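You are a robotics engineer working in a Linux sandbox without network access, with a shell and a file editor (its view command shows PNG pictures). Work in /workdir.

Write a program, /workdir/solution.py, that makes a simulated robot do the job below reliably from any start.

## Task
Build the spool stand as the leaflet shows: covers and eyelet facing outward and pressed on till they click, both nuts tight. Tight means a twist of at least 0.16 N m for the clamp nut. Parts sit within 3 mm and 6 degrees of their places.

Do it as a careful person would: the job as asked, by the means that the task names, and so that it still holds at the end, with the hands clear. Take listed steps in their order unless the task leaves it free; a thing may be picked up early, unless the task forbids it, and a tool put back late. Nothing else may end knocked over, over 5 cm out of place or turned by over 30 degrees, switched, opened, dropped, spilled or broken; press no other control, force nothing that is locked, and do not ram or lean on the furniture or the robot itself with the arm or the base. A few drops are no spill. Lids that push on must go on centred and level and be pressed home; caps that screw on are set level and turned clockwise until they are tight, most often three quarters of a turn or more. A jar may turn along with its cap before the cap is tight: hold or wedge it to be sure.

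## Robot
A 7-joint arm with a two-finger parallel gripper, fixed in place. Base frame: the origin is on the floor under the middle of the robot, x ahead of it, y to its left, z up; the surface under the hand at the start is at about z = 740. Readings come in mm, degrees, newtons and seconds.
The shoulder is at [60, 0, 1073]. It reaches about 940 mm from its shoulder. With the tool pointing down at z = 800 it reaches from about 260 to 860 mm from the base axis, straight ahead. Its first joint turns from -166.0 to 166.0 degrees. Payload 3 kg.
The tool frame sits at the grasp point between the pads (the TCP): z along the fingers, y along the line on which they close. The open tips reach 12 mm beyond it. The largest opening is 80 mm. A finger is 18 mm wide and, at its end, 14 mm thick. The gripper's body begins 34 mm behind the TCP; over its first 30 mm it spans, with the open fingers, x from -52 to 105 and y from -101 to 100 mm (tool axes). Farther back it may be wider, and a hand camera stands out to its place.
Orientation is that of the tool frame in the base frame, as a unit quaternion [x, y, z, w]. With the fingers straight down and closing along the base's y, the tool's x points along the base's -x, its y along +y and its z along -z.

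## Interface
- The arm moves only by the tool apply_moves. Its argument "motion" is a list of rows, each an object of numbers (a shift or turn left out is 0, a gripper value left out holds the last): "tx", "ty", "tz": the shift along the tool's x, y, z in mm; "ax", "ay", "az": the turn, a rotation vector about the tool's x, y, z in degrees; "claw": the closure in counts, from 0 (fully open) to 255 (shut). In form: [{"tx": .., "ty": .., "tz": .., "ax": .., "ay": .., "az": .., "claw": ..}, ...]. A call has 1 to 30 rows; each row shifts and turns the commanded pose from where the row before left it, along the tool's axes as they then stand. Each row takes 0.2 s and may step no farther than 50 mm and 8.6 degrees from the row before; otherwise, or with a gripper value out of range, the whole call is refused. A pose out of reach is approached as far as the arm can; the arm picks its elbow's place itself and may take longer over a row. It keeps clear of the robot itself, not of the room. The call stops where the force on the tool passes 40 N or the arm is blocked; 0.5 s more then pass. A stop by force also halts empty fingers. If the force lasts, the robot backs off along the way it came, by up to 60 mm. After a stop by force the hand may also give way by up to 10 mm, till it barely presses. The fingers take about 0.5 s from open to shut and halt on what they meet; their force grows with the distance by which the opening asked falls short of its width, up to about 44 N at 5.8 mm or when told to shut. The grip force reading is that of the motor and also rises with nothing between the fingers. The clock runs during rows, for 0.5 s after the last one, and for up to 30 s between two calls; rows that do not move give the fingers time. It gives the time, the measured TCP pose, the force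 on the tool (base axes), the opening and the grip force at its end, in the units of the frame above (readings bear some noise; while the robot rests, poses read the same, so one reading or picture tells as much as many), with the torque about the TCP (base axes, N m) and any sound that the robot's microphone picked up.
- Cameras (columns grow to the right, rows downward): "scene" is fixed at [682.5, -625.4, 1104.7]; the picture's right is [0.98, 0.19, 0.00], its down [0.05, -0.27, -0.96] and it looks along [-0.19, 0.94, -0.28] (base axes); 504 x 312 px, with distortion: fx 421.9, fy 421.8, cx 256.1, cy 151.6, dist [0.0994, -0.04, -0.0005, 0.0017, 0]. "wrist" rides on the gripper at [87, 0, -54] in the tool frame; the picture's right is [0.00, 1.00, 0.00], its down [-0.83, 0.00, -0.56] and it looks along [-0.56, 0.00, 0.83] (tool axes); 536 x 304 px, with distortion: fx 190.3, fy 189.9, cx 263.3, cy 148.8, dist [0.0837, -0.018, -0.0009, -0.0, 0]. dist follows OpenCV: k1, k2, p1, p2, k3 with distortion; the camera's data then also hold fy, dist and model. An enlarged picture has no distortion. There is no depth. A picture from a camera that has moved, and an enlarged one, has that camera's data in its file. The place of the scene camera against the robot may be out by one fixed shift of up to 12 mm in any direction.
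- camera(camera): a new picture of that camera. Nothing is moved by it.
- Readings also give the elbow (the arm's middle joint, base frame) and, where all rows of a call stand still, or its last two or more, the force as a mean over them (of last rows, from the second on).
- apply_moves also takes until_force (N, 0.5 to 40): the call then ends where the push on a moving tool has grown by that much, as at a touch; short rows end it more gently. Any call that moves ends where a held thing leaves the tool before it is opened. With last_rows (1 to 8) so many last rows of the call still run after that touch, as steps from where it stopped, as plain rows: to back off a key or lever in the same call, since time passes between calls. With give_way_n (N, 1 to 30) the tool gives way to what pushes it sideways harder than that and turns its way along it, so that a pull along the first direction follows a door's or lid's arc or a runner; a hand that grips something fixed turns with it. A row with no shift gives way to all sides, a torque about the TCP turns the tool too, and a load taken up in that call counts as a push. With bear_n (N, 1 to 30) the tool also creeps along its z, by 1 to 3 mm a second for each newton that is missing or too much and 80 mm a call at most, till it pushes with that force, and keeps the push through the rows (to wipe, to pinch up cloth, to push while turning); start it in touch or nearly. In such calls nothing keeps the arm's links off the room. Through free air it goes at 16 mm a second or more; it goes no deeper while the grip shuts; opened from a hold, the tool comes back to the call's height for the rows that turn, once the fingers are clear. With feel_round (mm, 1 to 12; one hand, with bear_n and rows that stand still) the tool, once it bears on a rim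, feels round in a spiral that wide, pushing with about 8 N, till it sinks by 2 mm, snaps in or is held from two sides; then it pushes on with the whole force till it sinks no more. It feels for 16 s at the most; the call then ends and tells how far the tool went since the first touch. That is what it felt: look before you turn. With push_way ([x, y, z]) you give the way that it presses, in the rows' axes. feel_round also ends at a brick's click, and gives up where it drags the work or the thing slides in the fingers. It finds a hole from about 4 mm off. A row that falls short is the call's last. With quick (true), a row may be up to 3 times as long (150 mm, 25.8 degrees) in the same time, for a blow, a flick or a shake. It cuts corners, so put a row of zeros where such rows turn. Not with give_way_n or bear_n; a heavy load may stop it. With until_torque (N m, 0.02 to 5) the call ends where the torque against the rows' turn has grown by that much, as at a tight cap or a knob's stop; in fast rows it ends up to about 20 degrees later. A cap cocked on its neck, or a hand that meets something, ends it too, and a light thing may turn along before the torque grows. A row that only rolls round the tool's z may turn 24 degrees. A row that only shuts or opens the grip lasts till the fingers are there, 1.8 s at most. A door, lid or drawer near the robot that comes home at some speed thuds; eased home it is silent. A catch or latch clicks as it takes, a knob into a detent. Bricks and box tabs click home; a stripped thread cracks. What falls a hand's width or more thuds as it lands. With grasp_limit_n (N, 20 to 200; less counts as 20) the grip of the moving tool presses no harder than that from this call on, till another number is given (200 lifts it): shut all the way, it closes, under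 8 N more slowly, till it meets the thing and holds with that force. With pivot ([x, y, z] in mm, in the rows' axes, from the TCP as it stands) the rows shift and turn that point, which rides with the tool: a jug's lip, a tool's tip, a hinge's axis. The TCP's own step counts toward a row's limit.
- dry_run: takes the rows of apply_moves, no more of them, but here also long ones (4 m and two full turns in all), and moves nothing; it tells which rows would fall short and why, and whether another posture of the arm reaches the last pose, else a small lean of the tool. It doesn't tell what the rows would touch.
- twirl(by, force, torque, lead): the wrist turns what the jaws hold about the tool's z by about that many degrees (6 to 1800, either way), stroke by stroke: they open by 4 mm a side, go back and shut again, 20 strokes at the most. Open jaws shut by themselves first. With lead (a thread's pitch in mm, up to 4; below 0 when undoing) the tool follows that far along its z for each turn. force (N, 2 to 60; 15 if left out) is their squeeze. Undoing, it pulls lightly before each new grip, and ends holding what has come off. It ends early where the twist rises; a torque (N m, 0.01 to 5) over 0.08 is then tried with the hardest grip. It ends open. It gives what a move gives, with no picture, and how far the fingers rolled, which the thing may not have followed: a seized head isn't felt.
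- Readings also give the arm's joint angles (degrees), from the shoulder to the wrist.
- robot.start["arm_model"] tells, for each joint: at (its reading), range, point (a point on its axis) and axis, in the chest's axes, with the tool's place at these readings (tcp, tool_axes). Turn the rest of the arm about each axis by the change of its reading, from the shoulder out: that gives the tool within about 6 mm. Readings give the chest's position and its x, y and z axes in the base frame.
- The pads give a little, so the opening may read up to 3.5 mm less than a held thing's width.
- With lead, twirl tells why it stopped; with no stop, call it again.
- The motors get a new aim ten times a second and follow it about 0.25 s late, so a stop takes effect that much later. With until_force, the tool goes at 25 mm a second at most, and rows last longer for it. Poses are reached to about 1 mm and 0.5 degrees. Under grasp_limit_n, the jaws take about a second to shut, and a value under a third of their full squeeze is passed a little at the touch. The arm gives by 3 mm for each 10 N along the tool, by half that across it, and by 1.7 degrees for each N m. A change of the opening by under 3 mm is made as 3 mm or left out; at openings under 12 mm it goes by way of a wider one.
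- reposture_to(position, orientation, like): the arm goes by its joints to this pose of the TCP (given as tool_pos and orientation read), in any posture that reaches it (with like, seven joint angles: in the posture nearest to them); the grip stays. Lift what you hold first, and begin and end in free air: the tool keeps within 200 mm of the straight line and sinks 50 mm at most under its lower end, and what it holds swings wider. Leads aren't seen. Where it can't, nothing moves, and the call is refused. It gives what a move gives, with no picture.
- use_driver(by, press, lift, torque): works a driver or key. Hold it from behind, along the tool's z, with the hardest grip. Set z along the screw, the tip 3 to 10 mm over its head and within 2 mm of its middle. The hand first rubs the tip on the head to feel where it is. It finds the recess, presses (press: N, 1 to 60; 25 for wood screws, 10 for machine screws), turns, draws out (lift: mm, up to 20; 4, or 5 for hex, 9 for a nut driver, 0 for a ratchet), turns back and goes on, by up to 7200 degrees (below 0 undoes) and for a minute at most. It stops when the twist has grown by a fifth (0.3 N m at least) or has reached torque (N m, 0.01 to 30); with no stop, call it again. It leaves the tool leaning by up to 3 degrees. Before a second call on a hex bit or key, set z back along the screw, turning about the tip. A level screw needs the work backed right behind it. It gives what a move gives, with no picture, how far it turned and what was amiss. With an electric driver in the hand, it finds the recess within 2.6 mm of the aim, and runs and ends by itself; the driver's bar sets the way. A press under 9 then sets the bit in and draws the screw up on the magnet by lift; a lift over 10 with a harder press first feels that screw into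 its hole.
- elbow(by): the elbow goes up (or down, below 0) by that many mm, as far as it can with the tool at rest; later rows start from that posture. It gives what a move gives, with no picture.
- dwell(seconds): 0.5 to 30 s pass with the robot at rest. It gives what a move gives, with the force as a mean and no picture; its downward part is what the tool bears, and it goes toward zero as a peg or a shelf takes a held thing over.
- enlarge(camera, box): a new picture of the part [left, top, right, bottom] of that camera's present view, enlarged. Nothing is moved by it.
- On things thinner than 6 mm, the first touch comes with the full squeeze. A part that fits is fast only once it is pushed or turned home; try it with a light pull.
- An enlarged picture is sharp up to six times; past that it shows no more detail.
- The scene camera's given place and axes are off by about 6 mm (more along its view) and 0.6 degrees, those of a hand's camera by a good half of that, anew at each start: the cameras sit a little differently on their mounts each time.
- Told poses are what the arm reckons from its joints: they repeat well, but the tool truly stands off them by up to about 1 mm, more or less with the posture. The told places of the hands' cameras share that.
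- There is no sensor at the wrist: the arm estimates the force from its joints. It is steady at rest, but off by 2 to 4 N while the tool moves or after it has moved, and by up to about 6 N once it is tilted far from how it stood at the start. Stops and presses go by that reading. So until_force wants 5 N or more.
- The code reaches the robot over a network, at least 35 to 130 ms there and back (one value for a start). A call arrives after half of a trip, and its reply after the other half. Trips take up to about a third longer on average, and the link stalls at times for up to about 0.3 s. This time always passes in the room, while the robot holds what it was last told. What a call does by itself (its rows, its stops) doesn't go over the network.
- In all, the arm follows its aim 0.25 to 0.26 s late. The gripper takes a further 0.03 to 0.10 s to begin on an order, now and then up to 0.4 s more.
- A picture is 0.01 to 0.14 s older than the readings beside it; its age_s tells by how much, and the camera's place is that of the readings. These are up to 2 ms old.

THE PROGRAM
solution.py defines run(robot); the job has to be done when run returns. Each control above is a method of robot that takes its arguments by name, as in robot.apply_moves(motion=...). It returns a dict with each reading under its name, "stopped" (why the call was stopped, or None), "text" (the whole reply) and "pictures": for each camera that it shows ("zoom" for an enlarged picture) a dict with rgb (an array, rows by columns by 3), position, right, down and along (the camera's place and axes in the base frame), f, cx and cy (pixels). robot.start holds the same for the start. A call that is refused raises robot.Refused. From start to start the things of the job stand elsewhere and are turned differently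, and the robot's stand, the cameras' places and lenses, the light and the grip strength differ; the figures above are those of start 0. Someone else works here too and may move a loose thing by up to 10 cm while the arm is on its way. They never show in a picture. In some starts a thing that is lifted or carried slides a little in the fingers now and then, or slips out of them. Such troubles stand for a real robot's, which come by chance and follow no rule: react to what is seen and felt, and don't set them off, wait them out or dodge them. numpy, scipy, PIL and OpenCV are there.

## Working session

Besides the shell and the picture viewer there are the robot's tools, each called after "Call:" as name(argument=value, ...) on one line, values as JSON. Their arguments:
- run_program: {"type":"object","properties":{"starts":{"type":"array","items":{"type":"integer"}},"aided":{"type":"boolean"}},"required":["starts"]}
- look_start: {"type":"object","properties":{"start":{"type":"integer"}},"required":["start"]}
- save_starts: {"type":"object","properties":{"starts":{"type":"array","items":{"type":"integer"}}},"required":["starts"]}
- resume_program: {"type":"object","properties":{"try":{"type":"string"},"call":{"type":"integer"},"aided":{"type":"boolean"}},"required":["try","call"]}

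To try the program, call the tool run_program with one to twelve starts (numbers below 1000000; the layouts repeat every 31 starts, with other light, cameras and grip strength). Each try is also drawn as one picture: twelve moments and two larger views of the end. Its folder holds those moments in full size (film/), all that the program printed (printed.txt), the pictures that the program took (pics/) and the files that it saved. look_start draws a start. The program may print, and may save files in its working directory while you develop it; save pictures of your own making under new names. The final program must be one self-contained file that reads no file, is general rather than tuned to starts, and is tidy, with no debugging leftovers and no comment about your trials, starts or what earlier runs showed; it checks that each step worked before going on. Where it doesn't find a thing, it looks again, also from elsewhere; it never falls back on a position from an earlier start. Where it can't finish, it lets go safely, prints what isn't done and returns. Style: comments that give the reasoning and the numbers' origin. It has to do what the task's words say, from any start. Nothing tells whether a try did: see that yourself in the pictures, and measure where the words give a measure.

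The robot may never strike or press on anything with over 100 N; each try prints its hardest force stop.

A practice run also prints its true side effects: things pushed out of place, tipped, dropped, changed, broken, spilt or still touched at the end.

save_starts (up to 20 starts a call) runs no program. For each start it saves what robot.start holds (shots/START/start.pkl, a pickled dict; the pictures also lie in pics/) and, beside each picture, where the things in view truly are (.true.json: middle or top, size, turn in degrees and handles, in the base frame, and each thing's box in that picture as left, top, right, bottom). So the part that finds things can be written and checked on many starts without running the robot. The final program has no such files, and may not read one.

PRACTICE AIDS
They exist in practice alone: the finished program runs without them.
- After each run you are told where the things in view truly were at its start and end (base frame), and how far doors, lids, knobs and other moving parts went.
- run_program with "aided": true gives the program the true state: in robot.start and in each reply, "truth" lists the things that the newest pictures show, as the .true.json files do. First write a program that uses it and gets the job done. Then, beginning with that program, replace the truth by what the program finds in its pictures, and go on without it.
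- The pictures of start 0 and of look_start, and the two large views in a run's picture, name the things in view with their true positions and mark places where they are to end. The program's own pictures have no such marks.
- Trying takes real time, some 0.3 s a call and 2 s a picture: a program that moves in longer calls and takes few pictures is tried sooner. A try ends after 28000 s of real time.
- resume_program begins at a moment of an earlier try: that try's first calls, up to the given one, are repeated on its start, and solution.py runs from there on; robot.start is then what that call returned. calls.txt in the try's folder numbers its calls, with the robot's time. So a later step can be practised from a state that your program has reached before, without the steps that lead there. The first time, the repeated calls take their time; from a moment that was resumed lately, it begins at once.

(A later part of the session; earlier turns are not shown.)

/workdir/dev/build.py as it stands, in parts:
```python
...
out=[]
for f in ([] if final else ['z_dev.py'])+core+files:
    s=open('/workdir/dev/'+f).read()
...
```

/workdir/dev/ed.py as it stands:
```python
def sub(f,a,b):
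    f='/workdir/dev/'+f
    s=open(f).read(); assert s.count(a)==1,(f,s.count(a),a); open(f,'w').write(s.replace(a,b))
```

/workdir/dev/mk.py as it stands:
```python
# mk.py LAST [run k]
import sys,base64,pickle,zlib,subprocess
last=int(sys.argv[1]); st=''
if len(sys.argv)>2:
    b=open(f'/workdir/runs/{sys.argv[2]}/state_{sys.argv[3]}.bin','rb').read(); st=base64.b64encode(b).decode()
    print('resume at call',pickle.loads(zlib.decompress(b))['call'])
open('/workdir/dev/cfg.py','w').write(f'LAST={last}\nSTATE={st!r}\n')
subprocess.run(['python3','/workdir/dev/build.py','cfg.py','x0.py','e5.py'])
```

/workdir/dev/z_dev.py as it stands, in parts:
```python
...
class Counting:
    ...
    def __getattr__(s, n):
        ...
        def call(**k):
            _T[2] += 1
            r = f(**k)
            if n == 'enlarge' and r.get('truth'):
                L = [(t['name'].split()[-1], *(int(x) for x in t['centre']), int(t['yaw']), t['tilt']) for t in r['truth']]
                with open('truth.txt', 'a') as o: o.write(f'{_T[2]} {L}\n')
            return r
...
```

```bash
cd /workdir/dev; python3 - <<'E'
from ed import sub
sub('z_dev.py',"for t in r['truth']]","for t in r['truth'] if 'yaw' in t and 'tilt' in t and 'centre' in t]")
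E
python3 mk.py 13; cat x0.py; cat a_geom.py b_shapes.py
```

```text
def restore(robot):
    robot=Counting(robot); KIND={k.name:k for k in KINDS}
    if not STATE:
        start={k:v for k,v in robot.start.items() if k not in ('pictures','truth')}
        start['pictures']={'wrist':{**robot.start['pictures']['wrist'],'rgb':robot.start['pictures']['wrist']['rgb']*0}}
        _START[0]=start
        return robot,Builder(robot)
    S=pickle.loads(zlib.decompress(base64.b64decode(STATE))); start=_START[0]=S['start']; _T[2]=S['call']
    robot.start={**start,**{k:v for k,v in robot.start.items() if k!='pictures'}}
    c=Builder(robot)
    for n in 'mount grey boards base leaflet camera lens frame'.split(): setattr(c,n,S[n])
    c.fixed=Heights(S['fixed'].astype(np.float32)); c.rests=Heights(S['rests'].astype(np.float32))
    for n,T,seat in S['parts']:
        c.parts.append(Part(KIND[n],T)); c.parts[-1].seat=seat
    if 'built' in S: S['seats']=[(i,True) for i in S['built'].values()]
    for s,(i,done) in zip(c.seats,S['seats']): s.part,s.done=None if i is None else c.parts[i],done
    c.last_seen={KIND[k]:v for k,v in S.get('last_seen',{}).items()}
    return robot,c
def truth(robot,c,name,near=70):
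    r=robot.enlarge(camera='wrist',box=[130,50,400,204])
    return [(t['centre'],t['yaw'],t['tilt']) for t in r.get('truth',[]) if name in t['name'] and np.linalg.norm(np.array(t['centre'])-c.arm.place)<near]
import functools
import itertools

import cv2
import numpy as np
from scipy import ndimage
from scipy.spatial import ConvexHull
from scipy.spatial.transform import Rotation

X, Y, Z = np.eye(3)


# ---------------------------------------------------------------- geometry
# A pose is a 4 x 4 matrix; lengths are in mm and angles in degrees.

def unit(v):
    v = np.asarray(v, float)
    return v / np.linalg.norm(v, axis=-1, keepdims=True)


def turn(axis, degrees):
    return Rotation.from_rotvec(np.asarray(axis, float) * degrees, degrees=True).as_matrix()


def pose(R=None, p=(0, 0, 0)):
    T = np.eye(4)
    if R is not None:
        T[:3, :3] = R
    T[:3, 3] = p
    return T


def axes(x=None, y=None, z=None):
    """The rotation that has the two given axes."""
    x = np.cross(y, z) if x is None else x
    y = np.cross(z, x) if y is None else y
    return np.column_stack([unit(x), unit(y), unit(np.cross(x, y))])


def inverse(T):
    return pose(T[:3, :3].T, -T[:3, :3].T @ T[:3, 3])


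def apply(T, points):
    return np.asarray(points, float) @ T[:3, :3].T + T[:3, 3]


def shifted(T, by):
    return pose(T[:3, :3], T[:3, 3] + by)


def turned(T, R, about):
    return pose(R @ T[:3, :3], about + R @ (T[:3, 3] - about))


def rotation_vector(R):
    return Rotation.from_matrix(R).as_rotvec(degrees=True)


def angle_between(a, b):
    return np.degrees(np.arccos(np.clip(unit(a) @ unit(b), -1, 1)))


def heading(v):
    return np.degrees(np.arctan2(v[1], v[0]))


def level(v):
    return unit([v[0], v[1], 0])


def wrap(degrees):
    return (degrees + 180) % 360 - 180


def box(x, y, z):
    return np.array(list(itertools.product(x, y, z)), float)


def prism(outline, z):
    return np.array([(x, y, h) for x, y in outline for h in z], float)


def circle(centre, radius, count):
    a = (np.arange(count) + 0.5) * 2 * np.pi / count
    return np.asarray(centre, float) + radius * np.column_stack([np.cos(a), np.sin(a), 0 * a])


class Shape:
    """A rigid thing made of convex blocks and of rods along its own z.

    blocks: corner lists. rods: (x, y, radius, z0, z1). rings: (x, y, radius, z), further
    circles that show on a face, such as the mouths of holes. The shape knows its true edges
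    (for fitting it to pictures) and its solid (for hidden lines and for clearances).
    """

    def __init__(self, blocks=(), rods=(), rings=(), step=2.0, skip=None):
        self.rods = list(rods)
        self.corners = list(blocks) + [
            np.vstack([circle((x, y, z), r, 16) for z in (z0, z1)]) for x, y, r, z0, z1 in rods]
        hulls = [ConvexHull(c) for c in self.corners]
        faces = [np.unique(h.equations.round(6), axis=0) for h in hulls]
        self.planes = np.vstack(faces)
        self.first = np.cumsum([0] + [len(f) for f in faces[:-1]])
        points, along = [], []
        for hull in hulls[:len(blocks)]:
            for a, b in self._creases(hull):
                n = max(1, round(np.linalg.norm(b - a) / step))
                points += [a + (b - a) * (k + 0.5) / n for k in range(n)]
                along += [unit(b - a)] * n
        rims = [(x, y, r, z) for x, y, r, z0, z1 in rods for z in (z0, z1)]
        points, along = self._with_circles(points, along, rims, step)
        keep = self._on_edge(points, along)
        self.points, self.along = self._with_circles(points[keep], along[keep], rings, step)
        if skip:
            keep = ~skip(self.points)
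            self.points, self.along = self.points[keep], self.along[keep]
        self.step = step
        self.hull = np.vstack(self.corners)
        self.middle = (self.hull.min(0) + self.hull.max(0)) / 2
        self.radius = np.linalg.norm(self.hull - self.middle, axis=1).max()

    @staticmethod
    def _creases(hull):
        for i, (tri, others) in enumerate(zip(hull.simplices, hull.neighbors)):
            for k, j in enumerate(others):
                if j > i and hull.equations[i, :3] @ hull.equations[j, :3] < 0.9:
                    yield hull.points[np.delete(tri, k)]

    @staticmethod
    def _with_circles(points, along, circles, step):
        points, along = list(points), list(along)
        for x, y, r, z in circles:
            ring = circle((0, 0, 0), 1, max(16, round(2 * np.pi * r / step)))
            points += list(ring * r + (x, y, z))
            along += list(np.cross(Z, ring))
        return np.array(points), np.array(along)

    def _on_edge(self, points, along):
        """Drops the seams where two blocks join flush, and edges that are buried."""
        u = unit(np.cross(along, (0.31, 0.57, 0.76)))
        v = np.cross(along, u)
        ring = circle((0, 0, 0), 0.45, 24)
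        inside = sum((self.distance(points + a * u + b * v) < 0).astype(int) for a, b, _ in ring)
        return (abs(inside - 12) > 1) & (inside < 21)

    def distance(self, points):
        """Distance to the solid (a little short off corners); below 0 inside it."""
        d = points @ self.planes[:, :3].T + self.planes[:, 3]
        return np.maximum.reduceat(d, self.first, axis=1).min(1)

    def hides(self, eye, points, grow=-0.12):
        """Which of the points the solid hides from the eye (all in the shape's own frame)."""
        start = points @ self.planes[:, :3].T + self.planes[:, 3] - grow
        rate = (eye - points) @ self.planes[:, :3].T
        rate[abs(rate) < 1e-9] = 1e-9
        t = -start / rate
        enter = np.maximum.reduceat(np.where(rate < 0, t, 0), self.first, axis=1)
        leave = np.minimum.reduceat(np.where(rate > 0, t, 1), self.first, axis=1)
        return (np.maximum(enter, 0) < np.minimum(leave, 1)).any(1)

    def edges(self, eye):
        """Points on the edges and outlines that the eye sees, with their directions."""
        points, along = [self.points], [self.along]
        for x, y, r, z0, z1 in self.rods:
            to_eye = eye[:2] - (x, y)
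            far = np.linalg.norm(to_eye)
            n = round((z1 - z0) / self.step)
            if far > 2 * r and n > 1:
                z = z0 + (z1 - z0) * (np.arange(n) + 0.5) / n
                for side in (-1, 1):
                    a = np.arctan2(to_eye[1], to_eye[0]) + side * np.arccos(r / far)
                    points.append(np.outer(z, Z) + (x + r * np.cos(a), y + r * np.sin(a), 0))
                    along.append(np.tile(Z, (n, 1)))
        points, along = np.vstack(points), np.vstack(along)
        seen = ~self.hides(eye, points)
        return points[seen], along[seen]
from a_geom import *  # build:drop


# ---------------------------------------------------------------- the things
# All sizes were measured by fitting these models to enlarged pictures (to about 0.2 mm).
# A part's own frame is that of the part lying face up: x along it, z out of its face, and y
# the way that points up once it is built in.

def mirrored(blocks):
    return list(blocks) + [b * (-1, 1, 1) for b in blocks]


def side_plate(y, thick):
    """The outline that rails and covers share: two lobes, and a notch for the bar between."""
    z = (0, thick)
    slope = [(8.6, y + 13.2), (30.2, y + 13.2), (30.2, y + 33.4), (8.6, y + 20.4)]
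    return mirrored([box((30.2, 57), (y, y + 35.3), z), prism(slope, z)]) + [
        box((-30.2, 30.2), (y, y + 13.2), z)]


def socket(x, y, a, b):
    """A pocket of 2a by 2b on the base: walls of 4 mm, with a 1.2 mm chamfer at the mouth."""
    wall = [(0, 8), (4, 8), (4, 20), (1.2, 20), (0, 18.8)]
    return [np.array([(x + (i * (a + d)), y + j * (b + d), z) for d, z in wall for i, j in side])
            for side in (((1, 1), (1, -1)), ((-1, 1), (-1, -1)),
                         ((1, 1), (-1, 1)), ((1, -1), (-1, -1)))]


def rounded(a, b, r):
    return [(i * (a - r + r * np.cos(t)), j * (b - r + r * np.sin(t)))
            for i in (-1, 1) for j in (-1, 1) for t in np.linspace(0, np.pi / 2, 6)]


TABLE = 740    # the task's figure
PIN_X, PIN_Y, PIN_TIP = 42, 33.9, 18    # the rail's pins
SLOT_X, POST_X, SOCKET_Y = 28.35, 68, -82.1
PLATE, SHOULDER, STUD_TOP = 8, 34.3, 54.4    # heights on the base
BOARD_THICK, FIXTURE = 8, 9    # a board, and the tallest rest on it

BASE = Shape(
    [prism(rounded(85, 100, 12), (0, PLATE))] + socket(SLOT_X, 0, 7.3, 30.4)
    + socket(-SLOT_X, 0, 7.3, 30.4) + socket(0, SOCKET_Y, 8.4, 5.4),
    [(s * POST_X, 0, *rod) for s in (-1, 1)
     for rod in ((6.05, PLATE, SHOULDER), (2.9, SHOULDER, STUD_TOP - 0.4))], step=3)
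SOCKET = Shape(socket(0, SOCKET_Y, 8.4, 5.4))
RAIL = Shape(
    side_plate(12.4, 4.8) + [box((-30, 30), (0.2, 12.1), (0, 13.9)),
                             box((-28, 28), (12.1, 23.9), (0, 13.3))],
    [(s * PIN_X, PIN_Y, 3.85, 4.8, PIN_TIP - 1) for s in (-1, 1)],
    [(s * PIN_X, PIN_Y, 2.9, PIN_TIP) for s in (-1, 1)])
COVER = Shape(side_plate(0, 5), [(s * PIN_X, 21.5, 7.95, 5, 7.5) for s in (-1, 1)],
              [(s * PIN_X, 21.5, 4.6, 0) for s in (-1, 1)])
COVER_HOLES = Shape(side_plate(0, 5), rings=[(s * PIN_X, 21.5, 4.6, 0) for s in (-1, 1)], step=1,
                    skip=lambda p: np.hypot(abs(p[:, 0]) - PIN_X, p[:, 1] - 21.5) > 5)
BAR = Shape([box((-79, 79), (-7.9, 7.9), (0, 8))],
            rings=[(s * POST_X, 0, 3.6, z) for s in (-1, 1) for z in (0, 8)])
GUIDE = Shape([box((-8, 8), (0.3, 12), (0.1, 10)), box((-10.9, 10.9), (12, 36), (0.1, 10))],
              [(0, 45, 11.9, 0.1, 9.85)], [(0, 45, 6.2, 10), (0, 45, 2, 0)], step=1.3)
EYELET = Shape(rods=[(0, 0, 4.9, 0.3, 7.1), (0, 0, 7.93, 7.1, 15.8)],
               rings=[(0, 0, 3.46, 16)], step=1)
NUT = Shape(rods=[(0, 0, 7, 0, 3), (0, 0, 11.75, 3, 13)],
            rings=[(0, 0, 3.3, z) for z in (0, 13)], step=1)
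BEARING = Shape(rods=[(0, 0, 11, 0.25, 6.75)],
                rings=[(0, 0, r, z) for r in (9.26, 5.72) for z in (0, 7)], step=1)
BOARD = Shape([box((-130, 130), (-150, 150), (0, BOARD_THICK))], step=8)
LEAFLET = Shape([np.array([(x, y + d, z) for x in (-210, 210) for y, z in ((0, 0), (135, 265))
                           for d in (0, 2)])], step=8)

# The hand in the tool frame: the figures of the data sheet, filled in from pictures of it.
TIP, PAD, FINGER = 12.4, 8.75, 14.7    # beyond the TCP; half the pad's width; the tip's thickness
PAD_OUTLINE = (PAD - 2.5, TIP), (PAD, TIP - 2.5), (PAD, -5.5)


def finger_blocks(opening):
    w = opening / 2
    tip = [(s * x, w + y, z) for x, z in PAD_OUTLINE for s in (-1, 1) for y in (0, FINGER)]
    shank = [(s * x, w + y, z) for s in (-1, 1) for x, y, z in (
        (PAD, 8, -5.5), (PAD, FINGER, -5.5), (10, 26, -22.5), (10.5, 26, -34), (10.5, 11, -34))]
    return [np.array(b) * (1, s, 1) for b in (tip, shank) for s in (-1, 1)]


@functools.lru_cache(None)
def fingers(opening):
    return Shape(finger_blocks(opening), step=4)


# Body, the box at its back, the camera, and the flange and wrist above them.
HAND = Shape([
    np.vstack([box((-x, x), (-y, y), (z,)) for x, y, z in (
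        (18, 96, -34), (22, 102, -42), (31, 102, -110))]),
    box((-52, -28), (-16, 16), (-82, -44.5)),
    np.array([(x, y, z) for y in (-15, 15)
              for x, z in ((76, -63), (96, -50), (110, -71), (91, -84), (28, -95))]),
    box((-55, 55), (-100, 100), (-170, -110)), box((-55, 55), (-55, 55), (-280, -170))], step=11)
HAND_POINTS = box(range(-32, 97, 16), range(-96, 97, 16), range(-99, -34, 16))
HAND_POINTS = np.vstack([HAND.points, *HAND.corners, HAND_POINTS[HAND.distance(HAND_POINTS) < 0]])
```

```bash
cd /workdir/dev; cat c_view.py d_arm.py
```

```text
from a_geom import *  # build:drop


# ---------------------------------------------------------------- pictures

class View:
    """A picture without distortion. mount: the camera's true pose in its told frame."""

    def __init__(self, picture, mount=np.eye(4)):
        self.rgb = picture["rgb"]
        self.f = picture["f"]
        self.centre = np.array([picture["cx"], picture["cy"]])
        R = np.column_stack([picture["right"], picture["down"], picture["along"]])
        self.told = pose(Rotation.from_matrix(R).as_matrix(), picture["position"])
        self.pose = self.told @ mount
        self.size = np.array(self.rgb.shape[1::-1])
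        # The logarithm lifts the edges of black parts to the level of those of bright ones.
        # A shadow then changes all colours alike, so changes of tint are made to count more.
        tone = cv2.GaussianBlur(np.log(self.rgb.astype(np.float32) + 25) * 90, (0, 0), 0.8)
        grey = tone.mean(2, keepdims=True)
        self.tone = grey + 2.5 * (tone - grey)
        self.screens = []
        self.open = np.ones(self.rgb.shape[:2], np.uint8)

    def add_screen(self, shape, T, grow):
        """Notes a thing that stands in front of whatever is looked for."""
        self.screens.append((shape, T, grow))
        for corners in shape.corners:
            outline = cv2.convexHull(self.project(apply(T, corners)).round().astype(np.int32))
            cv2.fillConvexPoly(self.open, outline, 0)
            width = 2 * grow * self.scale(apply(T, corners).mean(0))
            cv2.polylines(self.open, [outline], True, 0, int(np.clip(width, 1, 60)))

    def scale(self, point):
        return self.f / max(apply(inverse(self.pose), point)[2], 1)

    @property
    def eye(self):
        return self.pose[:3, 3]

    def project(self, points):
        local = apply(inverse(self.pose), points)
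        return self.centre + self.f * local[..., :2] / np.maximum(local[..., 2:], 1)

    def inside(self, pixels, border=0):
        return ((pixels >= border) & (pixels <= self.size - 1 - border)).all(-1)

    def on_plane(self, pixels, z):
        rays = np.insert((np.asarray(pixels, float) - self.centre) / self.f, 2, 1, axis=-1)
        rays = rays @ self.pose[:3, :3].T
        return self.eye + rays * (z - self.eye[2]) / rays[..., 2:]

    def sample(self, image, pixels):
        pixels = pixels.astype(np.float32)
        return cv2.remap(image, pixels[..., 0], pixels[..., 1], cv2.INTER_LINEAR,
                         borderMode=cv2.BORDER_REPLICATE)

    def visible_edges(self, shape, T, screens=()):
        """The shape's edge points that should show, and the edges' normals in the picture."""
        local, along = shape.edges(apply(inverse(T), self.eye))
        points = apply(T, local)
        pixels = self.project(points)
        run = self.project(apply(T, local + 0.1 * along)) - pixels
        scale = self.f / np.linalg.norm(points - self.eye, axis=1)
        keep = self.inside(pixels, 3) & (np.linalg.norm(run, axis=1) > 0.03 * scale)
        for other, place, grow in list(screens) + self.screens:
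            if keep.any():
                back = inverse(place)
                keep[keep] = ~other.hides(apply(back, self.eye), apply(back, points[keep]), grow)
        return local[keep], pixels[keep], unit(run[keep]) @ np.array([[0, 1], [-1, 0]])

    def find_edges(self, pixels, normals, reach):
        """For each point, the offset along its normal to the likeliest edge, and its contrast."""
        n = int(np.ceil(reach)) + 2
        steps = np.arange(-n, n + 1)
        line = pixels[:, None] + steps[:, None] * normals[:, None]
        aside = 1.5 * normals[:, None, ::-1] * (1, -1)
        profile = sum(self.sample(self.tone, line + k * aside) for k in (-1, 0, 1)) / 3
        slope = np.linalg.norm(profile[:, 2:] - profile[:, :-2], axis=2) / 2
        before, here, after = slope[:, :-2], slope[:, 1:-1], slope[:, 2:]
        peak = (here >= before) & (here > after)
        offset = steps[2:-2] + 0.5 * (before - after) / np.minimum(before - 2 * here + after, -1e-6)
        merit = peak * here / (here + 12) * np.exp(-(np.where(peak, offset, 0) / reach) ** 2)
        best = np.arange(len(pixels)), merit.argmax(1)
        return np.where(peak, offset, 0)[best], (here * peak)[best]

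    def edge_field(self, blur):
        """Per pixel: twice the edges' direction as a vector of up to 1, and 1 where it is seen."""
        gx, gy = (cv2.Sobel(self.tone, cv2.CV_32F, k, 1 - k) / 8 for k in (1, 0))
        xx, yy, xy = (gx * gx).sum(2), (gy * gy).sum(2), (gx * gy).sum(2)
        field = np.dstack([yy - xx, -2 * xy]) / (xx + yy + 40)[..., None] * self.open[..., None]
        return np.dstack([cv2.GaussianBlur(field, (0, 0), blur), self.open]).astype(np.float32)

    def gradient(self, points, normals):
        """How far each point's image moves along its normal as the point moves (px per mm)."""
        local = apply(inverse(self.pose), points)
        depth = local[:, 2:]
        back = -(normals * local[:, :2]).sum(1, keepdims=True) / depth
        return (self.f / depth * np.hstack([normals, back])) @ self.pose[:3, :3].T


def scan(shape, rests, shifts, views, step, toll=0):
    """Tries each of the poses rests at each of the shifts, which lie step apart and cost toll.

    Returns the best place for each pose, those first whose edges the views bear out best.
    """
    fields = [v.edge_field(max(1, 0.5 * step * v.scale(rests[0][:3, 3]))) for v in views]
    found = []
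    for T in rests:
        total, seen, count = np.zeros(len(shifts)), np.zeros(len(shifts)), 0
        for view, field in zip(views, fields):
            local, along = shape.edges(apply(inverse(T), view.eye - shifts.mean(0)))
            some = np.linspace(0, len(local) - 1, min(len(local), 90)).astype(int)
            points = apply(T, local[some]) + shifts[:, None]
            pixels = view.project(points)
            run = unit(view.project(points + along[some] @ T[:3, :3].T) - pixels + 1e-9)
            twice = np.dstack([run[..., 0] ** 2 - run[..., 1] ** 2, 2 * run[..., 0] * run[..., 1]])
            here = view.sample(field, pixels) * view.inside(pixels)[..., None]
            total += (here[..., :2] * twice).sum((1, 2))
            seen += here[..., 2].sum(1)
            count += len(some)
        score = total / (seen + 0.2 * count) - toll
        found.append((score.max(), shifted(T, shifts[score.argmax()])))
    return [T for _, T in sorted(found, key=lambda f: -f[0])]


def grid(reach, step, R=np.eye(3)):
    """Level shifts, out to reach along the x and y of R."""
    x, y = (np.arange(-(r // step), r // step + 1) * step for r in np.broadcast_to(reach, 2))
    return box(x, y, (0,)) @ R.T


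def fit(shape, start, views, sigma, reaches=(3, 2, 1.2, 0.7, 0.5), screens=(), frame=np.eye(3)):
    """Moves the shape from start until its edges lie on those in the views.

    sigma: how far start may be off (mm along, then degrees about, the axes of frame).
    reaches: how far edges are sought in each round (mm).
    Returns the pose and the share of the edges that were found where the pose puts them.
    """
    both = np.kron(np.eye(2), frame)
    prior = both @ np.diag((np.asarray(sigma, float) * np.repeat([1, np.pi / 180], 3)) ** -2) @ both.T
    T, moved = start, np.zeros(6)
    for reach in reaches:
        centre = apply(T, shape.middle)
        normal, pull = prior.copy(), -prior @ moved
        for view in views:
            points, slope, miss, weight, _ = measure(view, shape, T, reach, screens)
            # In any picture all edges may seem 0.12 mm too far out or in, which isn't depth.
            swell = (slope * (points - centre)).sum(1, keepdims=True) / shape.radius
            rows = np.hstack([slope, np.cross(points - centre, slope), miss[:, None], swell])
            sums = rows.T @ (rows * weight[:, None])
            sums -= np.outer(sums[7], sums[7]) / (sums[7, 7] + 0.12 ** -2)
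            normal += sums[:6, :6]
            pull += sums[:6, 6]
        step = np.linalg.solve(normal, pull)
        moved += step
        T = shifted(turned(T, Rotation.from_rotvec(step[3:]).as_matrix(), centre), step[:3])
    return T, match(shape, T, views, screens)


def measure(view, shape, T, reach, screens=()):
    """Edge points, how their misses change with position, the misses (mm), weights and hits."""
    local, pixels, normals = view.visible_edges(shape, T, screens)
    points = apply(T, local)
    if len(points) < 6:
        return points[:0], points[:0], np.zeros(0), np.zeros(0), np.zeros(0, bool)
    scale = view.f / np.median(apply(inverse(view.pose), points)[:, 2])
    width = max(2.0, reach * scale)
    offset, contrast = view.find_edges(pixels, normals, width)
    # Neighbouring points share the model's errors, so each counts as good to 0.4 mm only.
    error = max(0.4, 0.7 / scale)
    weight = (contrast > 2.5) * contrast / (contrast + 8) / (1 + (offset / (0.35 * width)) ** 2)
    hits = (contrast > 2.5) & (abs(offset) < max(0.9, 0.3 * scale))
    return points, view.gradient(points, normals) / scale, offset / scale, weight / error ** 2, hits


def match(shape, T, views, screens=()):
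    hits = np.concatenate([measure(v, shape, T, 0.5, screens)[4] for v in views])
    return hits.mean() if len(hits) >= 20 else 0.0
from b_shapes import *  # build:drop


# ---------------------------------------------------------------- the arm

DOWN = np.diag([-1.0, 1, -1])


class Setback(Exception):
    """A move didn't go as planned; the step looks again and begins anew."""


def upright(yaw):
    """The tool pointing down, its camera looking out toward the heading yaw."""
    return turn(Z, yaw) @ DOWN


def lean_and_yaw(R):
    """Splits an orientation into a lean from the vertical (rotation vector) and a yaw."""
    axis = np.cross(-Z, R[:, 2])
    lean = axis * angle_between(-Z, R[:, 2]) / max(np.linalg.norm(axis), 1e-9)
    return lean, heading(-(turn(lean, -1) @ R)[:, 0])


def signed_angle(a, b, about):
    return np.degrees(np.arctan2((np.cross(a, b) * about).sum(-1), (a * b).sum(-1)))


class Reach:
    """How the arm stands, elbow up, at many tool poses at once; sizes from its told model."""

    def __init__(self, start):
        model = start["arm_model"]
        chest = pose(np.array(start["chest axes"]).T, start["chest position"])
        points, hinges = apply(chest, model["point"]), unit(model["axis"]) @ chest[:3, :3].T
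        tool = chest @ pose(np.array(model["tool_axes"]).T, model["tcp"])
        self.shoulder, elbow, wrist = points[1], points[3], points[5]
        self.upper, self.fore = (np.linalg.norm(elbow - p) for p in (self.shoulder, wrist))
        self.crank = np.radians(angle_between(wrist - elbow, hinges[4]))
        self.length = (tool[:3, 3] - wrist) @ tool[:3, 2]
        self.offset = np.linalg.norm(np.cross(tool[:3, 3] - wrist, tool[:3, 2]))
        # The last joint's angle is counted from the middle of its range.
        self.roll_middle, self.roll_limit = np.mean(model["range"][6]), np.ptp(model["range"][6]) / 2
        self.roll_zero = (model["at"][6] - self.roll_middle
                          - signed_angle(hinges[5], tool[:3, 1], tool[:3, 2]))

    def posture(self, poses):
        """The length that the arm has to spare, and the angles of the wrist's three joints."""
        z, y = poses[:, :3, 2], poses[:, :3, 1]
        hub = poses[:, :3, 3] - self.length * z - self.shoulder
        forearm = unit(hub * (1, 1, 0))
        for _ in range(6):
            hinge = unit(np.cross(forearm, z) + 1e-9)
            wrist = hub - self.offset * np.cross(z, hinge)
            far, out = np.linalg.norm(wrist, axis=1), unit(wrist * (1, 1, 0))
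            corner = (far ** 2 + self.fore ** 2 - self.upper ** 2) / (2 * far * self.fore)
            slope = np.arcsin(wrist[:, 2] / far) - np.arccos(np.clip(corner, -1, 1)) - self.crank
            forearm = unit(forearm + 2 * (out * np.cos(slope)[:, None] + np.outer(np.sin(slope), Z)))
        return (self.upper + self.fore - far, signed_angle(np.cross(Z, out), hinge, forearm),
                signed_angle(forearm, z, hinge), wrap(self.roll_zero + signed_angle(hinge, y, z)))

    def strain(self, poses):
        """0 for easy poses, 1 at a limit: arm straight or folded, wrist straight or wound up."""
        spare, twist, bend, roll = self.posture(np.reshape(poses, (-1, 4, 4)))
        return np.max([1 - (spare - 4) / 60, (spare - 330) / 70, (abs(twist) - 50) / 50,
                       1 - (bend - 14) / 20, 1 - (self.roll_limit - 12 - abs(roll)) / 25,
                       0 * spare], axis=0)


class Arm:
    """Moves the tool and keeps its newest readings."""

    def __init__(self, robot):
        self.robot = robot
        self.reach = Reach(robot.start)
        self.clicks = 0
        self.read(robot.start)

    def read(self, reply):
        self.reply = reply
        self.pose = pose(Rotation.from_quat(reply["orientation"]).as_matrix(), reply["tool_pos"])
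        self.force = np.array(reply["ft_force"])
        self.torque = np.array(reply["wrist_torque"])
        self.joints = np.array(reply["joint angles"])
        self.opening = reply["opening"]
        self.clicks += any(word in str(reply.get("heard")) for word in ("snap", "click"))
        NOTE(reply)  # build:dev
        return not reply["stopped"]

    @property
    def place(self):
        return self.pose[:3, 3]

    def send(self, rows, **options):
        for i in range(0, len(rows), 30):
            if not self.read(self.robot.apply_moves(motion=rows[i:i + 30], **options)):
                return False
        return True

    def follow(self, poses, step=45.0, opening=None, still=0, **options):
        """Goes through the poses in straight legs; False where the move was stopped.

        The rows are steps from the measured pose, so they also make up for its last error.
        """
        rows, here = [], self.pose
        for goal in poses:
            shift = goal[:3, 3] - here[:3, 3]
            spin = rotation_vector(here[:3, :3].T @ goal[:3, :3])
            n = max(1, int(np.ceil(max(np.linalg.norm(shift) / step, np.linalg.norm(spin) / 8.3))))
            for k in range(n):
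                local = (here[:3, :3] @ turn(spin, k / n)).T @ shift
                rows.append(dict(zip(("tx", "ty", "tz", "ax", "ay", "az"),
                                     map(float, np.r_[local, spin] / n))))
            here = goal
        if opening is not None:
            rows[0]["claw"] = self.counts(opening)
        return self.send(rows + [{"tz": 0}] * still, **options)

    def nudge(self, by, **options):
        """Shifts the commanded pose, whatever the tool lags behind it."""
        return self.follow([shifted(self.pose, by)], **options)

    def settle(self, goal, within=0.3):
        """Works off the up to 1 mm by which the joints' friction leaves the tool short.

        Full corrections only swing it from side to side, so each is a part of the error.
        """
        for share in (0.8, 0.6, 0.6, 0.5, 0.5, 0.5):
            shift = goal[:3, 3] - self.place
            spin = rotation_vector(goal[:3, :3] @ self.pose[:3, :3].T)
            if np.linalg.norm(shift) < within and np.linalg.norm(spin) < within:
                break
            self.follow([pose(turn(spin, share) @ self.pose[:3, :3], self.place + share * shift)])

    def roll(self, by, lead=0.0):
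        """Turns about the tool's z, following a thread's pitch. Returns the twist against it."""
        n = int(np.ceil(abs(by) / 20))
        rows = [{"az": float(by / n)} for _ in range(n)]
        rows[0]["tz"] = float(lead * by / 360)
        if not self.send(rows + [{"tz": 0}] * 2):
            raise Setback(self.reply["stopped"])
        return -self.torque @ self.pose[:3, 2]

    @staticmethod
    def counts(opening):
        return int(np.clip(round(255 * (1 - opening / 80)), 0, 255))

    def jaws(self, opening, **options):
        self.send([{"claw": self.counts(opening)}], **options)
        return self.opening

    def sweep(self, start, goal, bow=0):
        """Poses from start to goal that turn the wrist the way round that its last joint allows.

        bow: how far the way curves in toward the robot.
        """
        (lean0, yaw0), (lean1, yaw1) = (lean_and_yaw(T[:3, :3]) for T in (start, goal))
        rolls = self.reach.posture(np.array([start, goal]))[3]
        now = self.joints[6] - self.reach.roll_middle
        rolls[0] = now + wrap(rolls[0] - now)
        a, b = (T[:3, 3] - self.reach.shoulder for T in (start, goal))
        needed = wrap(heading(b) - heading(a)) - (rolls[1] - rolls[0])
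        spin = needed + wrap(yaw1 - yaw0 - needed)
        n = int(np.ceil(max((np.linalg.norm(b - a) + 3 * bow) / 40, 0.5,
                            np.hypot(spin, np.linalg.norm(lean1 - lean0)) / 7.9)))
        return [pose(turn(lean0 + (lean1 - lean0) * t, 1) @ upright(yaw0 + spin * t),
                     start[:3, 3] + (b - a) * t - level(a + b) * bow * np.sin(np.pi * t) ** 0.5)
                for t in np.arange(1, n + 1) / (n + 1e-9)]
def NOTE(r): pass  # build:drop
```

```bash
cd /workdir/dev; cat e_find.py f_kinds.py
```

```text
from b_shapes import *  # build:drop
from c_view import *  # build:drop
from z_dev import LOG  # build:drop


# ---------------------------------------------------------------- finding things

LEVEL = (8, 8, 1e-3, 1e-3, 1e-3, 4)    # the freedom of a thing that stands flat on the table

# Hue, saturation and brightness after the table has been made a neutral grey of 1.
COLOURS = {
    "wood": ((28, 0.28, 0.45), (42, 0.6, 3)),
    "cloth": ((158, 0.3, 0.08), (205, 1, 3)),
    "rail": ((250, 0.3, 0.15), (290, 1, 3)),
    "guide": ((112, 0.25, 0.15), (153, 1, 3)),
    "bar": ((43, 0.55, 0.4), (62, 1, 3)),
    "eyelet": ((4, 0.55, 0.35), (27, 1, 3)),
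    "bearing": ((210, 0.27, 0.2), (243, 1, 3))}


def table_colour(views):
    """The commonest tint among the brighter half of the pixels."""
    pixels = np.vstack([v.rgb[::3, ::3].reshape(-1, 3) for v in views]) + 1.0
    pixels = pixels[pixels.sum(1) > np.median(pixels.sum(1))]
    tint = np.log(pixels[:, ::2] / pixels[:, 1:2])
    counts, edges, _ = np.histogram2d(*tint.T, bins=80, range=[(-0.4, 0.4)] * 2)
    peak = np.unravel_index(ndimage.gaussian_filter(counts, 2).argmax(), counts.shape)
    return np.median(pixels[np.linalg.norm(tint - edges[list(peak)], axis=1) < 0.04], axis=0)


def colour_mask(view, name, grey):
    rgb = (cv2.GaussianBlur(view.rgb, (0, 0), 0.8) / grey).astype(np.float32)
    hsv = cv2.cvtColor(rgb, cv2.COLOR_RGB2HSV)
    if name in COLOURS:
        mask = cv2.inRange(hsv, *COLOURS[name]) > 0
    else:
        # White and black depend on the lamp, so they are judged against 50 mm round about.
        size = int(np.clip(50 * view.scale(view.on_plane(view.size / 2, TABLE)), 9, 250))
        around = np.ones((size, size), np.uint8)
        if name == "cover":
            mask = (rgb > 1.13 * cv2.morphologyEx(rgb, cv2.MORPH_OPEN, around)).all(2)
            mask &= (hsv[..., 1] < 0.17) & (hsv[..., 2] > 0.85)
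        else:
            mask = rgb[..., 0] < 0.68 * cv2.morphologyEx(rgb[..., 0], cv2.MORPH_CLOSE, around)
            mask &= hsv[..., 1] < 0.33
    return (mask & (view.open > 0)).astype(np.uint8)


def blobs(views, name, grey, height, short, long):
    """Middles of the patches of a colour whose sides lie in these ranges, the best seen first."""
    found = []
    for view in views:
        outlines = cv2.findContours(colour_mask(view, name, grey), cv2.RETR_EXTERNAL,
                                    cv2.CHAIN_APPROX_NONE)[0]
        clear = cv2.erode(view.open, np.ones((7, 7), np.uint8), borderValue=0)
        for pixels in (o[:, 0] for o in outlines if len(o) > 12):
            ground = view.on_plane(pixels, height)[:, :2].astype(np.float32)
            middle, sides, _ = cv2.minAreaRect(ground)
            if (short[0] < min(sides) < short[1] and long[0] < max(sides) < long[1]
                    and cv2.contourArea(ground) > 0.4 * np.prod(sides)):
                middle = np.r_[middle, height]
                whole = clear[pixels[:, 1], pixels[:, 0]].all()
                steep = unit(view.eye - middle)[2]
                found.append((whole + steep * min(view.scale(middle), 2) / 2, middle, view))
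    return [f[1:] for f in sorted(found, key=lambda f: -f[0])]


def seeing(views, point, radius):
    """The views that take in a place, those first that have it nearest their middle."""
    views = [v for v in views if v.inside(v.project(point), -0.5 * radius * v.scale(point))]
    return sorted(views, key=lambda v: np.linalg.norm(v.project(point) - v.size / 2))


def best_fit(shape, starts, views, sigma, reaches, screens=(), frame=np.eye(3)):
    fits = [fit(shape, T, views, sigma, reaches, screens, frame) for T in starts]
    return max(fits, key=lambda f: f[1])


def find_boards(views, grey):
    boards = []
    for middle, _ in blobs(views, "wood", grey, TABLE + BOARD_THICK, (170, 330), (200, 370)):
        if all(np.linalg.norm(middle - T[:3, 3]) > 150 for T in boards):
            near = seeing(views, middle, 200)
            rests = [pose(turn(Z, a), (*middle[:2], TABLE)) for a in range(0, 180, 4)]
            starts = scan(BOARD, rests, grid(64, 8), near[:2], 8)[:2]
            T, quality = best_fit(BOARD, starts, near, LEVEL, (12, 8, 5, 3))
            LOG('board', T[:3, 3].round(), round(quality, 2))  # build:dev
            if quality > 0.3:
                boards.append(T)
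    return boards


def find_base(views, near, screens=()):
    rests = [pose(turn(Z, a), (*near[:2], TABLE)) for a in range(0, 360, 5)]
    views = seeing(views, near, 100)
    starts = scan(BASE, rests, grid(126, 7), views[:1], 7)[:3]
    T, quality = best_fit(BASE, starts, views, LEVEL, (8, 6, 4, 3, 2), screens)
    return base_way_round(T, views), quality


def base_way_round(T, views):
    """Only the guide's socket tells the base's two ends apart."""
    return max((T, T @ pose(turn(Z, 180))), key=lambda P: match(SOCKET, P, views, [(BASE, P, -0.1)]))


def find_leaflet(views, near, facing):
    rests = [pose(turn(Z, facing + a), (*near[:2], TABLE)) for a in range(-24, 25, 2)]
    starts = scan(LEAFLET, rests, grid((160, 88), 8, turn(Z, facing)), views, 8)[:3]
    return best_fit(LEAFLET, starts, views, LEVEL, (10, 7, 5, 3))


def calibrate(views, things, mount):
    """The hand camera's true pose on its mount, from level things seen from several sides.

    things: [shape, pose] pairs; their places and headings are corrected along with it.
    """
    count = 6 + 3 * len(things)
    # The task's figures for the mount's error, 3.5 mm and 0.35 degrees, hold it loosely.
    prior = np.r_[np.repeat([3.5, np.radians(0.35)], 3), np.tile([20, 20, 0.2], len(things))] ** -2
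    for reach in (9, 7, 5, 4, 3, 2, 1.5, 1, 0.7, 0.7):
        normal, pull = np.diag(prior), np.zeros(count)
        pull[:6] = -prior[:6] * np.r_[mount[:3, 3], np.radians(rotation_vector(mount[:3, :3]))]
        for view in views:
            view.pose = view.told @ mount
            for i, (shape, T) in enumerate(things):
                points, slope, miss, weight, _ = measure(view, shape, T, reach)
                rows = np.zeros((len(miss), count))
                rows[:, :3] = -slope @ view.pose[:3, :3]
                rows[:, 3:6] = -np.cross(points - view.eye, slope) @ view.pose[:3, :3]
                rows[:, 6 + 3 * i:8 + 3 * i] = slope[:, :2]
                rows[:, 8 + 3 * i] = np.cross(points - T[:3, 3], slope)[:, 2]
                normal += rows.T @ (rows * weight[:, None])
                pull += rows.T @ (weight * miss)
        step = np.linalg.solve(normal, pull)
        mount = mount @ pose(turn(np.degrees(step[3:6]), 1), step[:3])
        for thing, (x, y, a) in zip(things, step[6:].reshape(-1, 3)):
            thing[1] = shifted(thing[1] @ pose(turn(Z, np.degrees(a))), (x, y, 0))
    for view in views:
        view.pose = view.told @ mount
    return mount


def silhouette(view, shape, T):
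    drawn = np.zeros_like(view.open)
    for corners in shape.corners:
        outline = cv2.convexHull(view.project(apply(T, corners)).round().astype(np.int32))
        cv2.fillConvexPoly(drawn, outline, 1)
    return drawn & view.open


def colour_share(kind, T, view, grey):
    """How well the part's outline and the patch of its colour cover each other, up to 1."""
    drawn, mask = silhouette(view, kind.shape, T), colour_mask(view, kind.name, grey)
    around = cv2.dilate(drawn, np.ones((3, 3), np.uint8),
                        iterations=int(np.clip(4 * view.scale(T[:3, 3]), 1, 50)))
    share = (mask & drawn).sum() / max(1, ((mask & around) | drawn).sum())
    # Only the seals of a bearing are blue.
    return min(1, share / (0.15 if kind.name == "bearing" else 0.65))


def levelled(kind, T, within):
    """T, set truly level if it is that near to one of the part's ways of resting."""
    T = kind.twins(T)[0]
    for up in kind.ups:
        top = T[:3, :3] @ up
        if 1e-6 < angle_between(top, Z) < within:
            R = turn(unit(np.cross(top, Z)), angle_between(top, Z))
            return turned(T, R, apply(T, kind.shape.middle))
    return T


def fit_resting(kind, T, views, screens=(), span=5):
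    """Follows a part that lies within span of T. It is taken as level unless a tilt fits better."""
    shape, centre = kind.shape, apply(T, kind.shape.middle)
    yaws = [0] if kind.round and abs(T[2, 2]) > 0.7 else np.arange(-2, 3) * min(4, 80 / shape.radius)
    T = scan(shape, [turned(T, turn(Z, a), centre) for a in yaws], grid(span, span / 8),
             views[:1], span / 8)[0]
    flat, centre, reaches = levelled(kind, T, 25), apply(T, shape.middle), (2, 1.5, 1, 0.7, 0.5)
    best = fit(shape, flat, views, (2, 2, 1.5, 0.02, 0.02, 2), reaches, screens)
    if best[1] < 0.85:
        starts = [T] + [turned(flat, turn(axis, a), centre)
                        for axis in (level(T[:3, 0]), np.cross(Z, level(T[:3, 0]))) for a in (-6, 6)]
        tilted = best_fit(shape, starts, views, (2, 2, 2, 2, 2, 2), (3,) + reaches, screens)
        if tilted[1] > best[1] + (0.15 if kind.round else 0.07):
            best = tilted
    return kind.twins(best[0])[0], best[1]


def recognise(kind, seed, view, others, grey, ground, screens=(), likely=Z):
    """The pose that best explains a patch of the part's colour, and how well it does.

    view: an enlarged picture of it. others: pictures from elsewhere, which fix its height.
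    """
    shape = kind.shape
    step = np.clip(shape.radius / 14, 1.2, 3)
    best = None, 0
    for up in kind.ups:
        yaws = [0] if kind.round and abs(up[2]) > 0.9 else range(0, 360, 6 if step > 2.5 else 10)
        rests = [kind.resting(up, a, np.r_[seed[:2], ground + 2]) for a in yaws]
        # The patch's middle was taken at a guessed height, so it is off along the line of sight.
        ray = view.eye - seed
        rests = [shifted(T, np.r_[ray[:2] / ray[2] * (apply(T, shape.middle) - seed)[2], 0])
                 for T in rests]
        starts = scan(shape, rests, grid(4 + 0.3 * shape.radius, step), [view], step)
        rivals = [T for T in starts if angle_between(T[:3, 0], starts[0][:3, 0]) > 40]
        for T in starts[:1] + rivals[:1]:
            T = fit(shape, T, [view] + others, (3, 3, 3, 0.02, 0.02, 4), (4, 3, 2, 1.5), screens)[0]
            if colour_share(kind, T, view, grey) > 0.6:
                T = fit_resting(kind, T, [view] + others, screens, 3)[0]
            merit = match(shape, T, [view], screens) * colour_share(kind, T, view, grey)
            merit += 0.05 * (up @ likely > 0.9)
            # White domes on white hardly show, so a cover is on its face only if its holes do.
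            if shape is COVER and up[2] < 0:
                merit *= min(1, 0.4 + match(COVER_HOLES, T, [view], screens))
            if merit > best[1]:
                best = T, merit
    return best


def in_fingers(shape, expected, tool, view):
    """The pose of a held part. Between flat pads it can only slide and turn along them."""
    frame = tool[:3, :3]
    T, quality = fit(shape, expected, [view], (0.5, 0.25, 0.5, 0.3, 1, 0.3), (1.2, 0.8, 0.5, 0.5),
                     frame=frame)
    turns = np.arange(-12, 13, 3) if quality > 0.5 else np.arange(-90, 91, 4)
    rests = [turned(expected, turn(frame[:, 1], a), apply(tool, 5 * Z)) for a in turns]
    # A slide along the line of sight hardly shows, so it is taken to have been downward.
    shifts = grid(9, 0.75, frame[:, [0, 2, 1]])
    toll = 0.012 * np.linalg.norm(shifts * (1, 1, 0.3), axis=1)
    slid, better = max((fit(shape, start, [view], (1, 0.3, 1, 0.5, 2, 0.3), (1.5, 1, 0.7, 0.5), frame=frame)
                        for start in scan(shape, rests, shifts, [view], 0.75, toll)[:3]),
                       key=lambda f: f[1])
    apart = view.project(apply(T, shape.points)) - view.project(apply(slid, shape.points))
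    apart = np.linalg.norm(apart, axis=1).mean() / view.scale(tool[:3, 3])
    LOG('  inspect', round(quality, 2), round(better, 2), round(apart, 1), [(((apply(P, shape.middle) - apply(expected, shape.middle)) @ frame).round(1), (rotation_vector(P[:3, :3] @ expected[:3, :3].T) @ frame).round(1)) for P in (T, slid)])  # build:dev
    return (slid, better) if better > quality + 0.1 and apart > (0.5 if quality < 0.7 else 1) else (T, quality)
from b_shapes import *  # build:drop


# ---------------------------------------------------------------- parts and ways to hold them

class Grasp:
    """The tool's pose in the part's frame, the width held, and the gap for each finger."""

    def __init__(self, tool, width, gap, weakness=0.0, final=False):
        self.tool, self.width, self.gap = tool, width, gap
        self.weakness, self.final = weakness, final
        self.opening = min(80, round(width + 2 * gap, 1))
        self.intended, self.known = tool, True

    def fits(self, opening):
        """The pads give by up to 3.5 mm."""
        return -4 < opening - self.width < 2

    def slid(self, tool):
        """This grasp as it has turned out. Beyond 2.5 mm or 7 degrees the pads would be in the way."""
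        off = inverse(self.intended) @ tool
        near = np.linalg.norm(off[:3, 3]) < 2.5 and np.linalg.norm(rotation_vector(off[:3, :3])) < 7
        grasp = Grasp(tool, self.width, self.gap, self.weakness, self.final and near)
        grasp.intended = self.intended
        return grasp


class Kind:
    """What the parts of one kind have in common.

    ups: the directions of the part that can be on top when it rests; the first is the usual one.
    grips: (axis, a point midway between the two faces, width, gap, mm2 of contact that do).
    finals: (axis, TCP, width, gap) of the grasps from above with which it is built in.
    """

    def __init__(self, name, shape, count, ups, grips, finals, built_up=Y, round=False,
                 reversible=False):
        self.name, self.shape, self.count, self.ups = name, shape, count, [unit(u) for u in ups]
        self.grips, self.finals, self.built_up = grips, finals, built_up
        self.round, self.reversible = round, reversible

    def resting(self, up, yaw, place):
        """The pose of a part that has its own direction up on top, and its foot at place."""
        R = turn(Z, yaw) @ axes(x=X, z=up).T
        return pose(R, place - np.r_[(R @ self.shape.middle)[:2], (self.shape.hull @ up).min()])

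    def twins(self, T):
        """The poses that can't be told from T. A round part on its side has its y on top."""
        poses = [T]
        if self.round and abs(T[2, 2]) > 0.7:
            poses = [T @ pose(turn(Z, a)) for a in range(0, 360, 15)]
        elif self.round:
            poses = [pose(axes(x=np.cross(Z, T[:3, 2]), z=T[:3, 2]), T[:3, 3])]
        if self.reversible:
            poses += [P @ turned(np.eye(4), turn(Y, 180), self.shape.middle) for P in poses]
        return poses

    def patch_sides(self):
        """Ranges for the short and the long side of the patch that the part makes in a picture."""
        thin, wide, long = np.sort(np.ptp(self.shape.hull, axis=0))
        return (0.5 * (wide if self.round else thin) + 3, 1.3 * wide + 8), (0.6 * long, 1.2 * long + 12)

    def grasps(self):
        found = [Grasp(pose(axes(y=axis, z=-self.built_up), point), width, gap, final=True)
                 for axis, point, width, gap in self.finals]
        found += [grasp for grip in self.grips for grasp in self._leaning(*grip)]
        return found + [Grasp(g.tool @ pose(turn(Z, 180)), g.width, g.gap, g.weakness, g.final)
                        for g in found]

    def _leaning(self, axis, middle, width, gap, enough):
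        """For each lean about the closing line, the TCPs at which the pads get a good hold.

        Worked out on a raster of half millimetres across that line.
        """
        plane = np.array([np.cross(axis, Z), Z])
        ticks = np.arange(-90, 91) / 2
        cells = np.dstack(np.meshgrid(ticks, ticks)).reshape(-1, 2)
        points = middle + cells @ plane

        def solid(at):
            return (self.shape.distance(points + at * axis) < 0).astype(np.float32)

        def overlap(raster, outline, R):
            kernel = np.zeros((141, 141), np.float32)
            corners = np.array(outline) @ R[:, ::2].T @ plane.T
            cv2.fillConvexPoly(kernel, cv2.convexHull((corners * 2 + 70.5).astype(np.int32)), 1)
            return cv2.filter2D(raster.reshape(181, 181), -1, kernel,
                                borderType=cv2.BORDER_CONSTANT).ravel() / 4

        faces = [solid(s * (width / 2 - 0.35)) for s in (-1, 1)]
        blocked = np.max([solid(s * (width / 2 + d)) for s in (-1, 1)
                          for d in np.linspace(0.6, gap + FINGER, 6)], axis=0)
        pad = np.array([(s * x, z) for x, z in PAD_OUTLINE for s in (-1, 1)])
        path = np.vstack([pad + 1.1 * unit(pad), [(-11, -32), (11, -32)]])
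        for angle in range(0, 360, 3):
            R = axes(y=axis, z=turn(axis, angle) @ -Z)
            ups = [up for up in self.ups if abs(up @ axis) < 0.2 and -R[:, 2] @ up > 0.44]
            # Only a grasp that serves for two ways of resting needs a finely chosen lean.
            if not ups or len(ups) == 1 and angle % 15:
                continue
            hold = np.minimum(*(overlap(face, pad, R) for face in faces)) / enough
            free = overlap(blocked, path, R) < 0.1
            free &= points @ R[:, 2] - (self.shape.hull @ R[:, 2]).min() < 31
            tips = np.array([points @ up + (pad @ R[:, ::2].T @ up).min()
                             - (self.shape.hull @ up).min() for up in ups])
            astray = np.linalg.norm(cells + 6 * plane @ R[:, 2], axis=1)
            merit = np.minimum(hold, 1) + 0.015 * tips.sum(0) - 0.001 * astray ** 2
            chosen = {np.where(ok, merit, -99).argmax() for floor in (-2.5, 1.3, 3)
                      if (ok := free & (hold > 0.45) & (tips.min(0) > floor)).any()}
            for i in sorted(chosen):
                yield Grasp(pose(R, points[i]), width, gap,
                            3 * max(0, 1 - hold[i]) + 0.8 * (gap < 2) + 10 / enough)


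# The notch takes one finger with 1.2 mm to spare on each side. Nothing else on a cover can be
# gripped lengthwise, as a quarter turn about its length needs.
NOTCH = (8.6 + 57) / 2, 57 - 8.6, 1.3
KINDS = [
    Kind("rail", RAIL, 2, [Z, Y, (0, 0.13, -1)],
         [(X, (0, 6, 8), 60, 4, 70)]
         + [(X, (s * NOTCH[0], 29, 2.4), *NOTCH[1:], 30) for s in (-1, 1)]
         + [(Y, (x, 12.05, 9), 23.7, 4, 70) for x in (-20, 0, 20)]
         + [(Y, (x, 30.05, 2.4), 35.3, 4, 50) for x in (-48, 48)],
         [(Z, (0, 27.5, 6.65), 13.3, 3.5)]),
    Kind("bearing", BEARING, 4, [Z, Y], [(X, (0, 0, 3.5), 21.8, 3, 34)],
         [(X, (0, 6.5, 7), 21.8, 2.5)], round=True, reversible=True),
    Kind("cover", COVER, 2, [Z, Y, -Z],
         [(X, (s * NOTCH[0], 17, 2.5), *NOTCH[1:], 32) for s in (-1, 1)]
         + [(Y, (x, 17.65, 2.5), 35.3, 4, 60) for x in (-42, 42)],
         [(X, (s * NOTCH[0], 27, 2.5), *NOTCH[1:]) for s in (-1, 1)]),
    Kind("bar", BAR, 1, [Z], [(Y, (0, 0, 4), 15.8, 4, 90)], [(Y, (0, 0, 13.4), 15.8, 4)],
         built_up=Z, reversible=True),
    Kind("nut", NUT, 2, [Z, Y, -Z], [(X, (0, 0, 8), 23.5, 4, 45)], [(X, (0, 0, 16.4), 23.5, 4)],
         built_up=Z, round=True),
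    Kind("guide", GUIDE, 1, [Z, Y, -Z],
         [(X, (0, 24, 5), 21.8, 4, 80), (X, (0, 45, 5), 23.8, 4, 42), (Y, (0, 28.6, 5), 56.6, 4, 42)],
         [(X, (0, 48, 5), 23.8, 4), (Z, (0, 46, 5), 9.8, 4)]),
    Kind("eyelet", EYELET, 1, [Z, Y, -Z], [(X, (0, 0, 11.5), 15.9, 3.5, 32)],
         [(X, (0, 6.3, 16.8), 15.9, 3)], round=True)]
```

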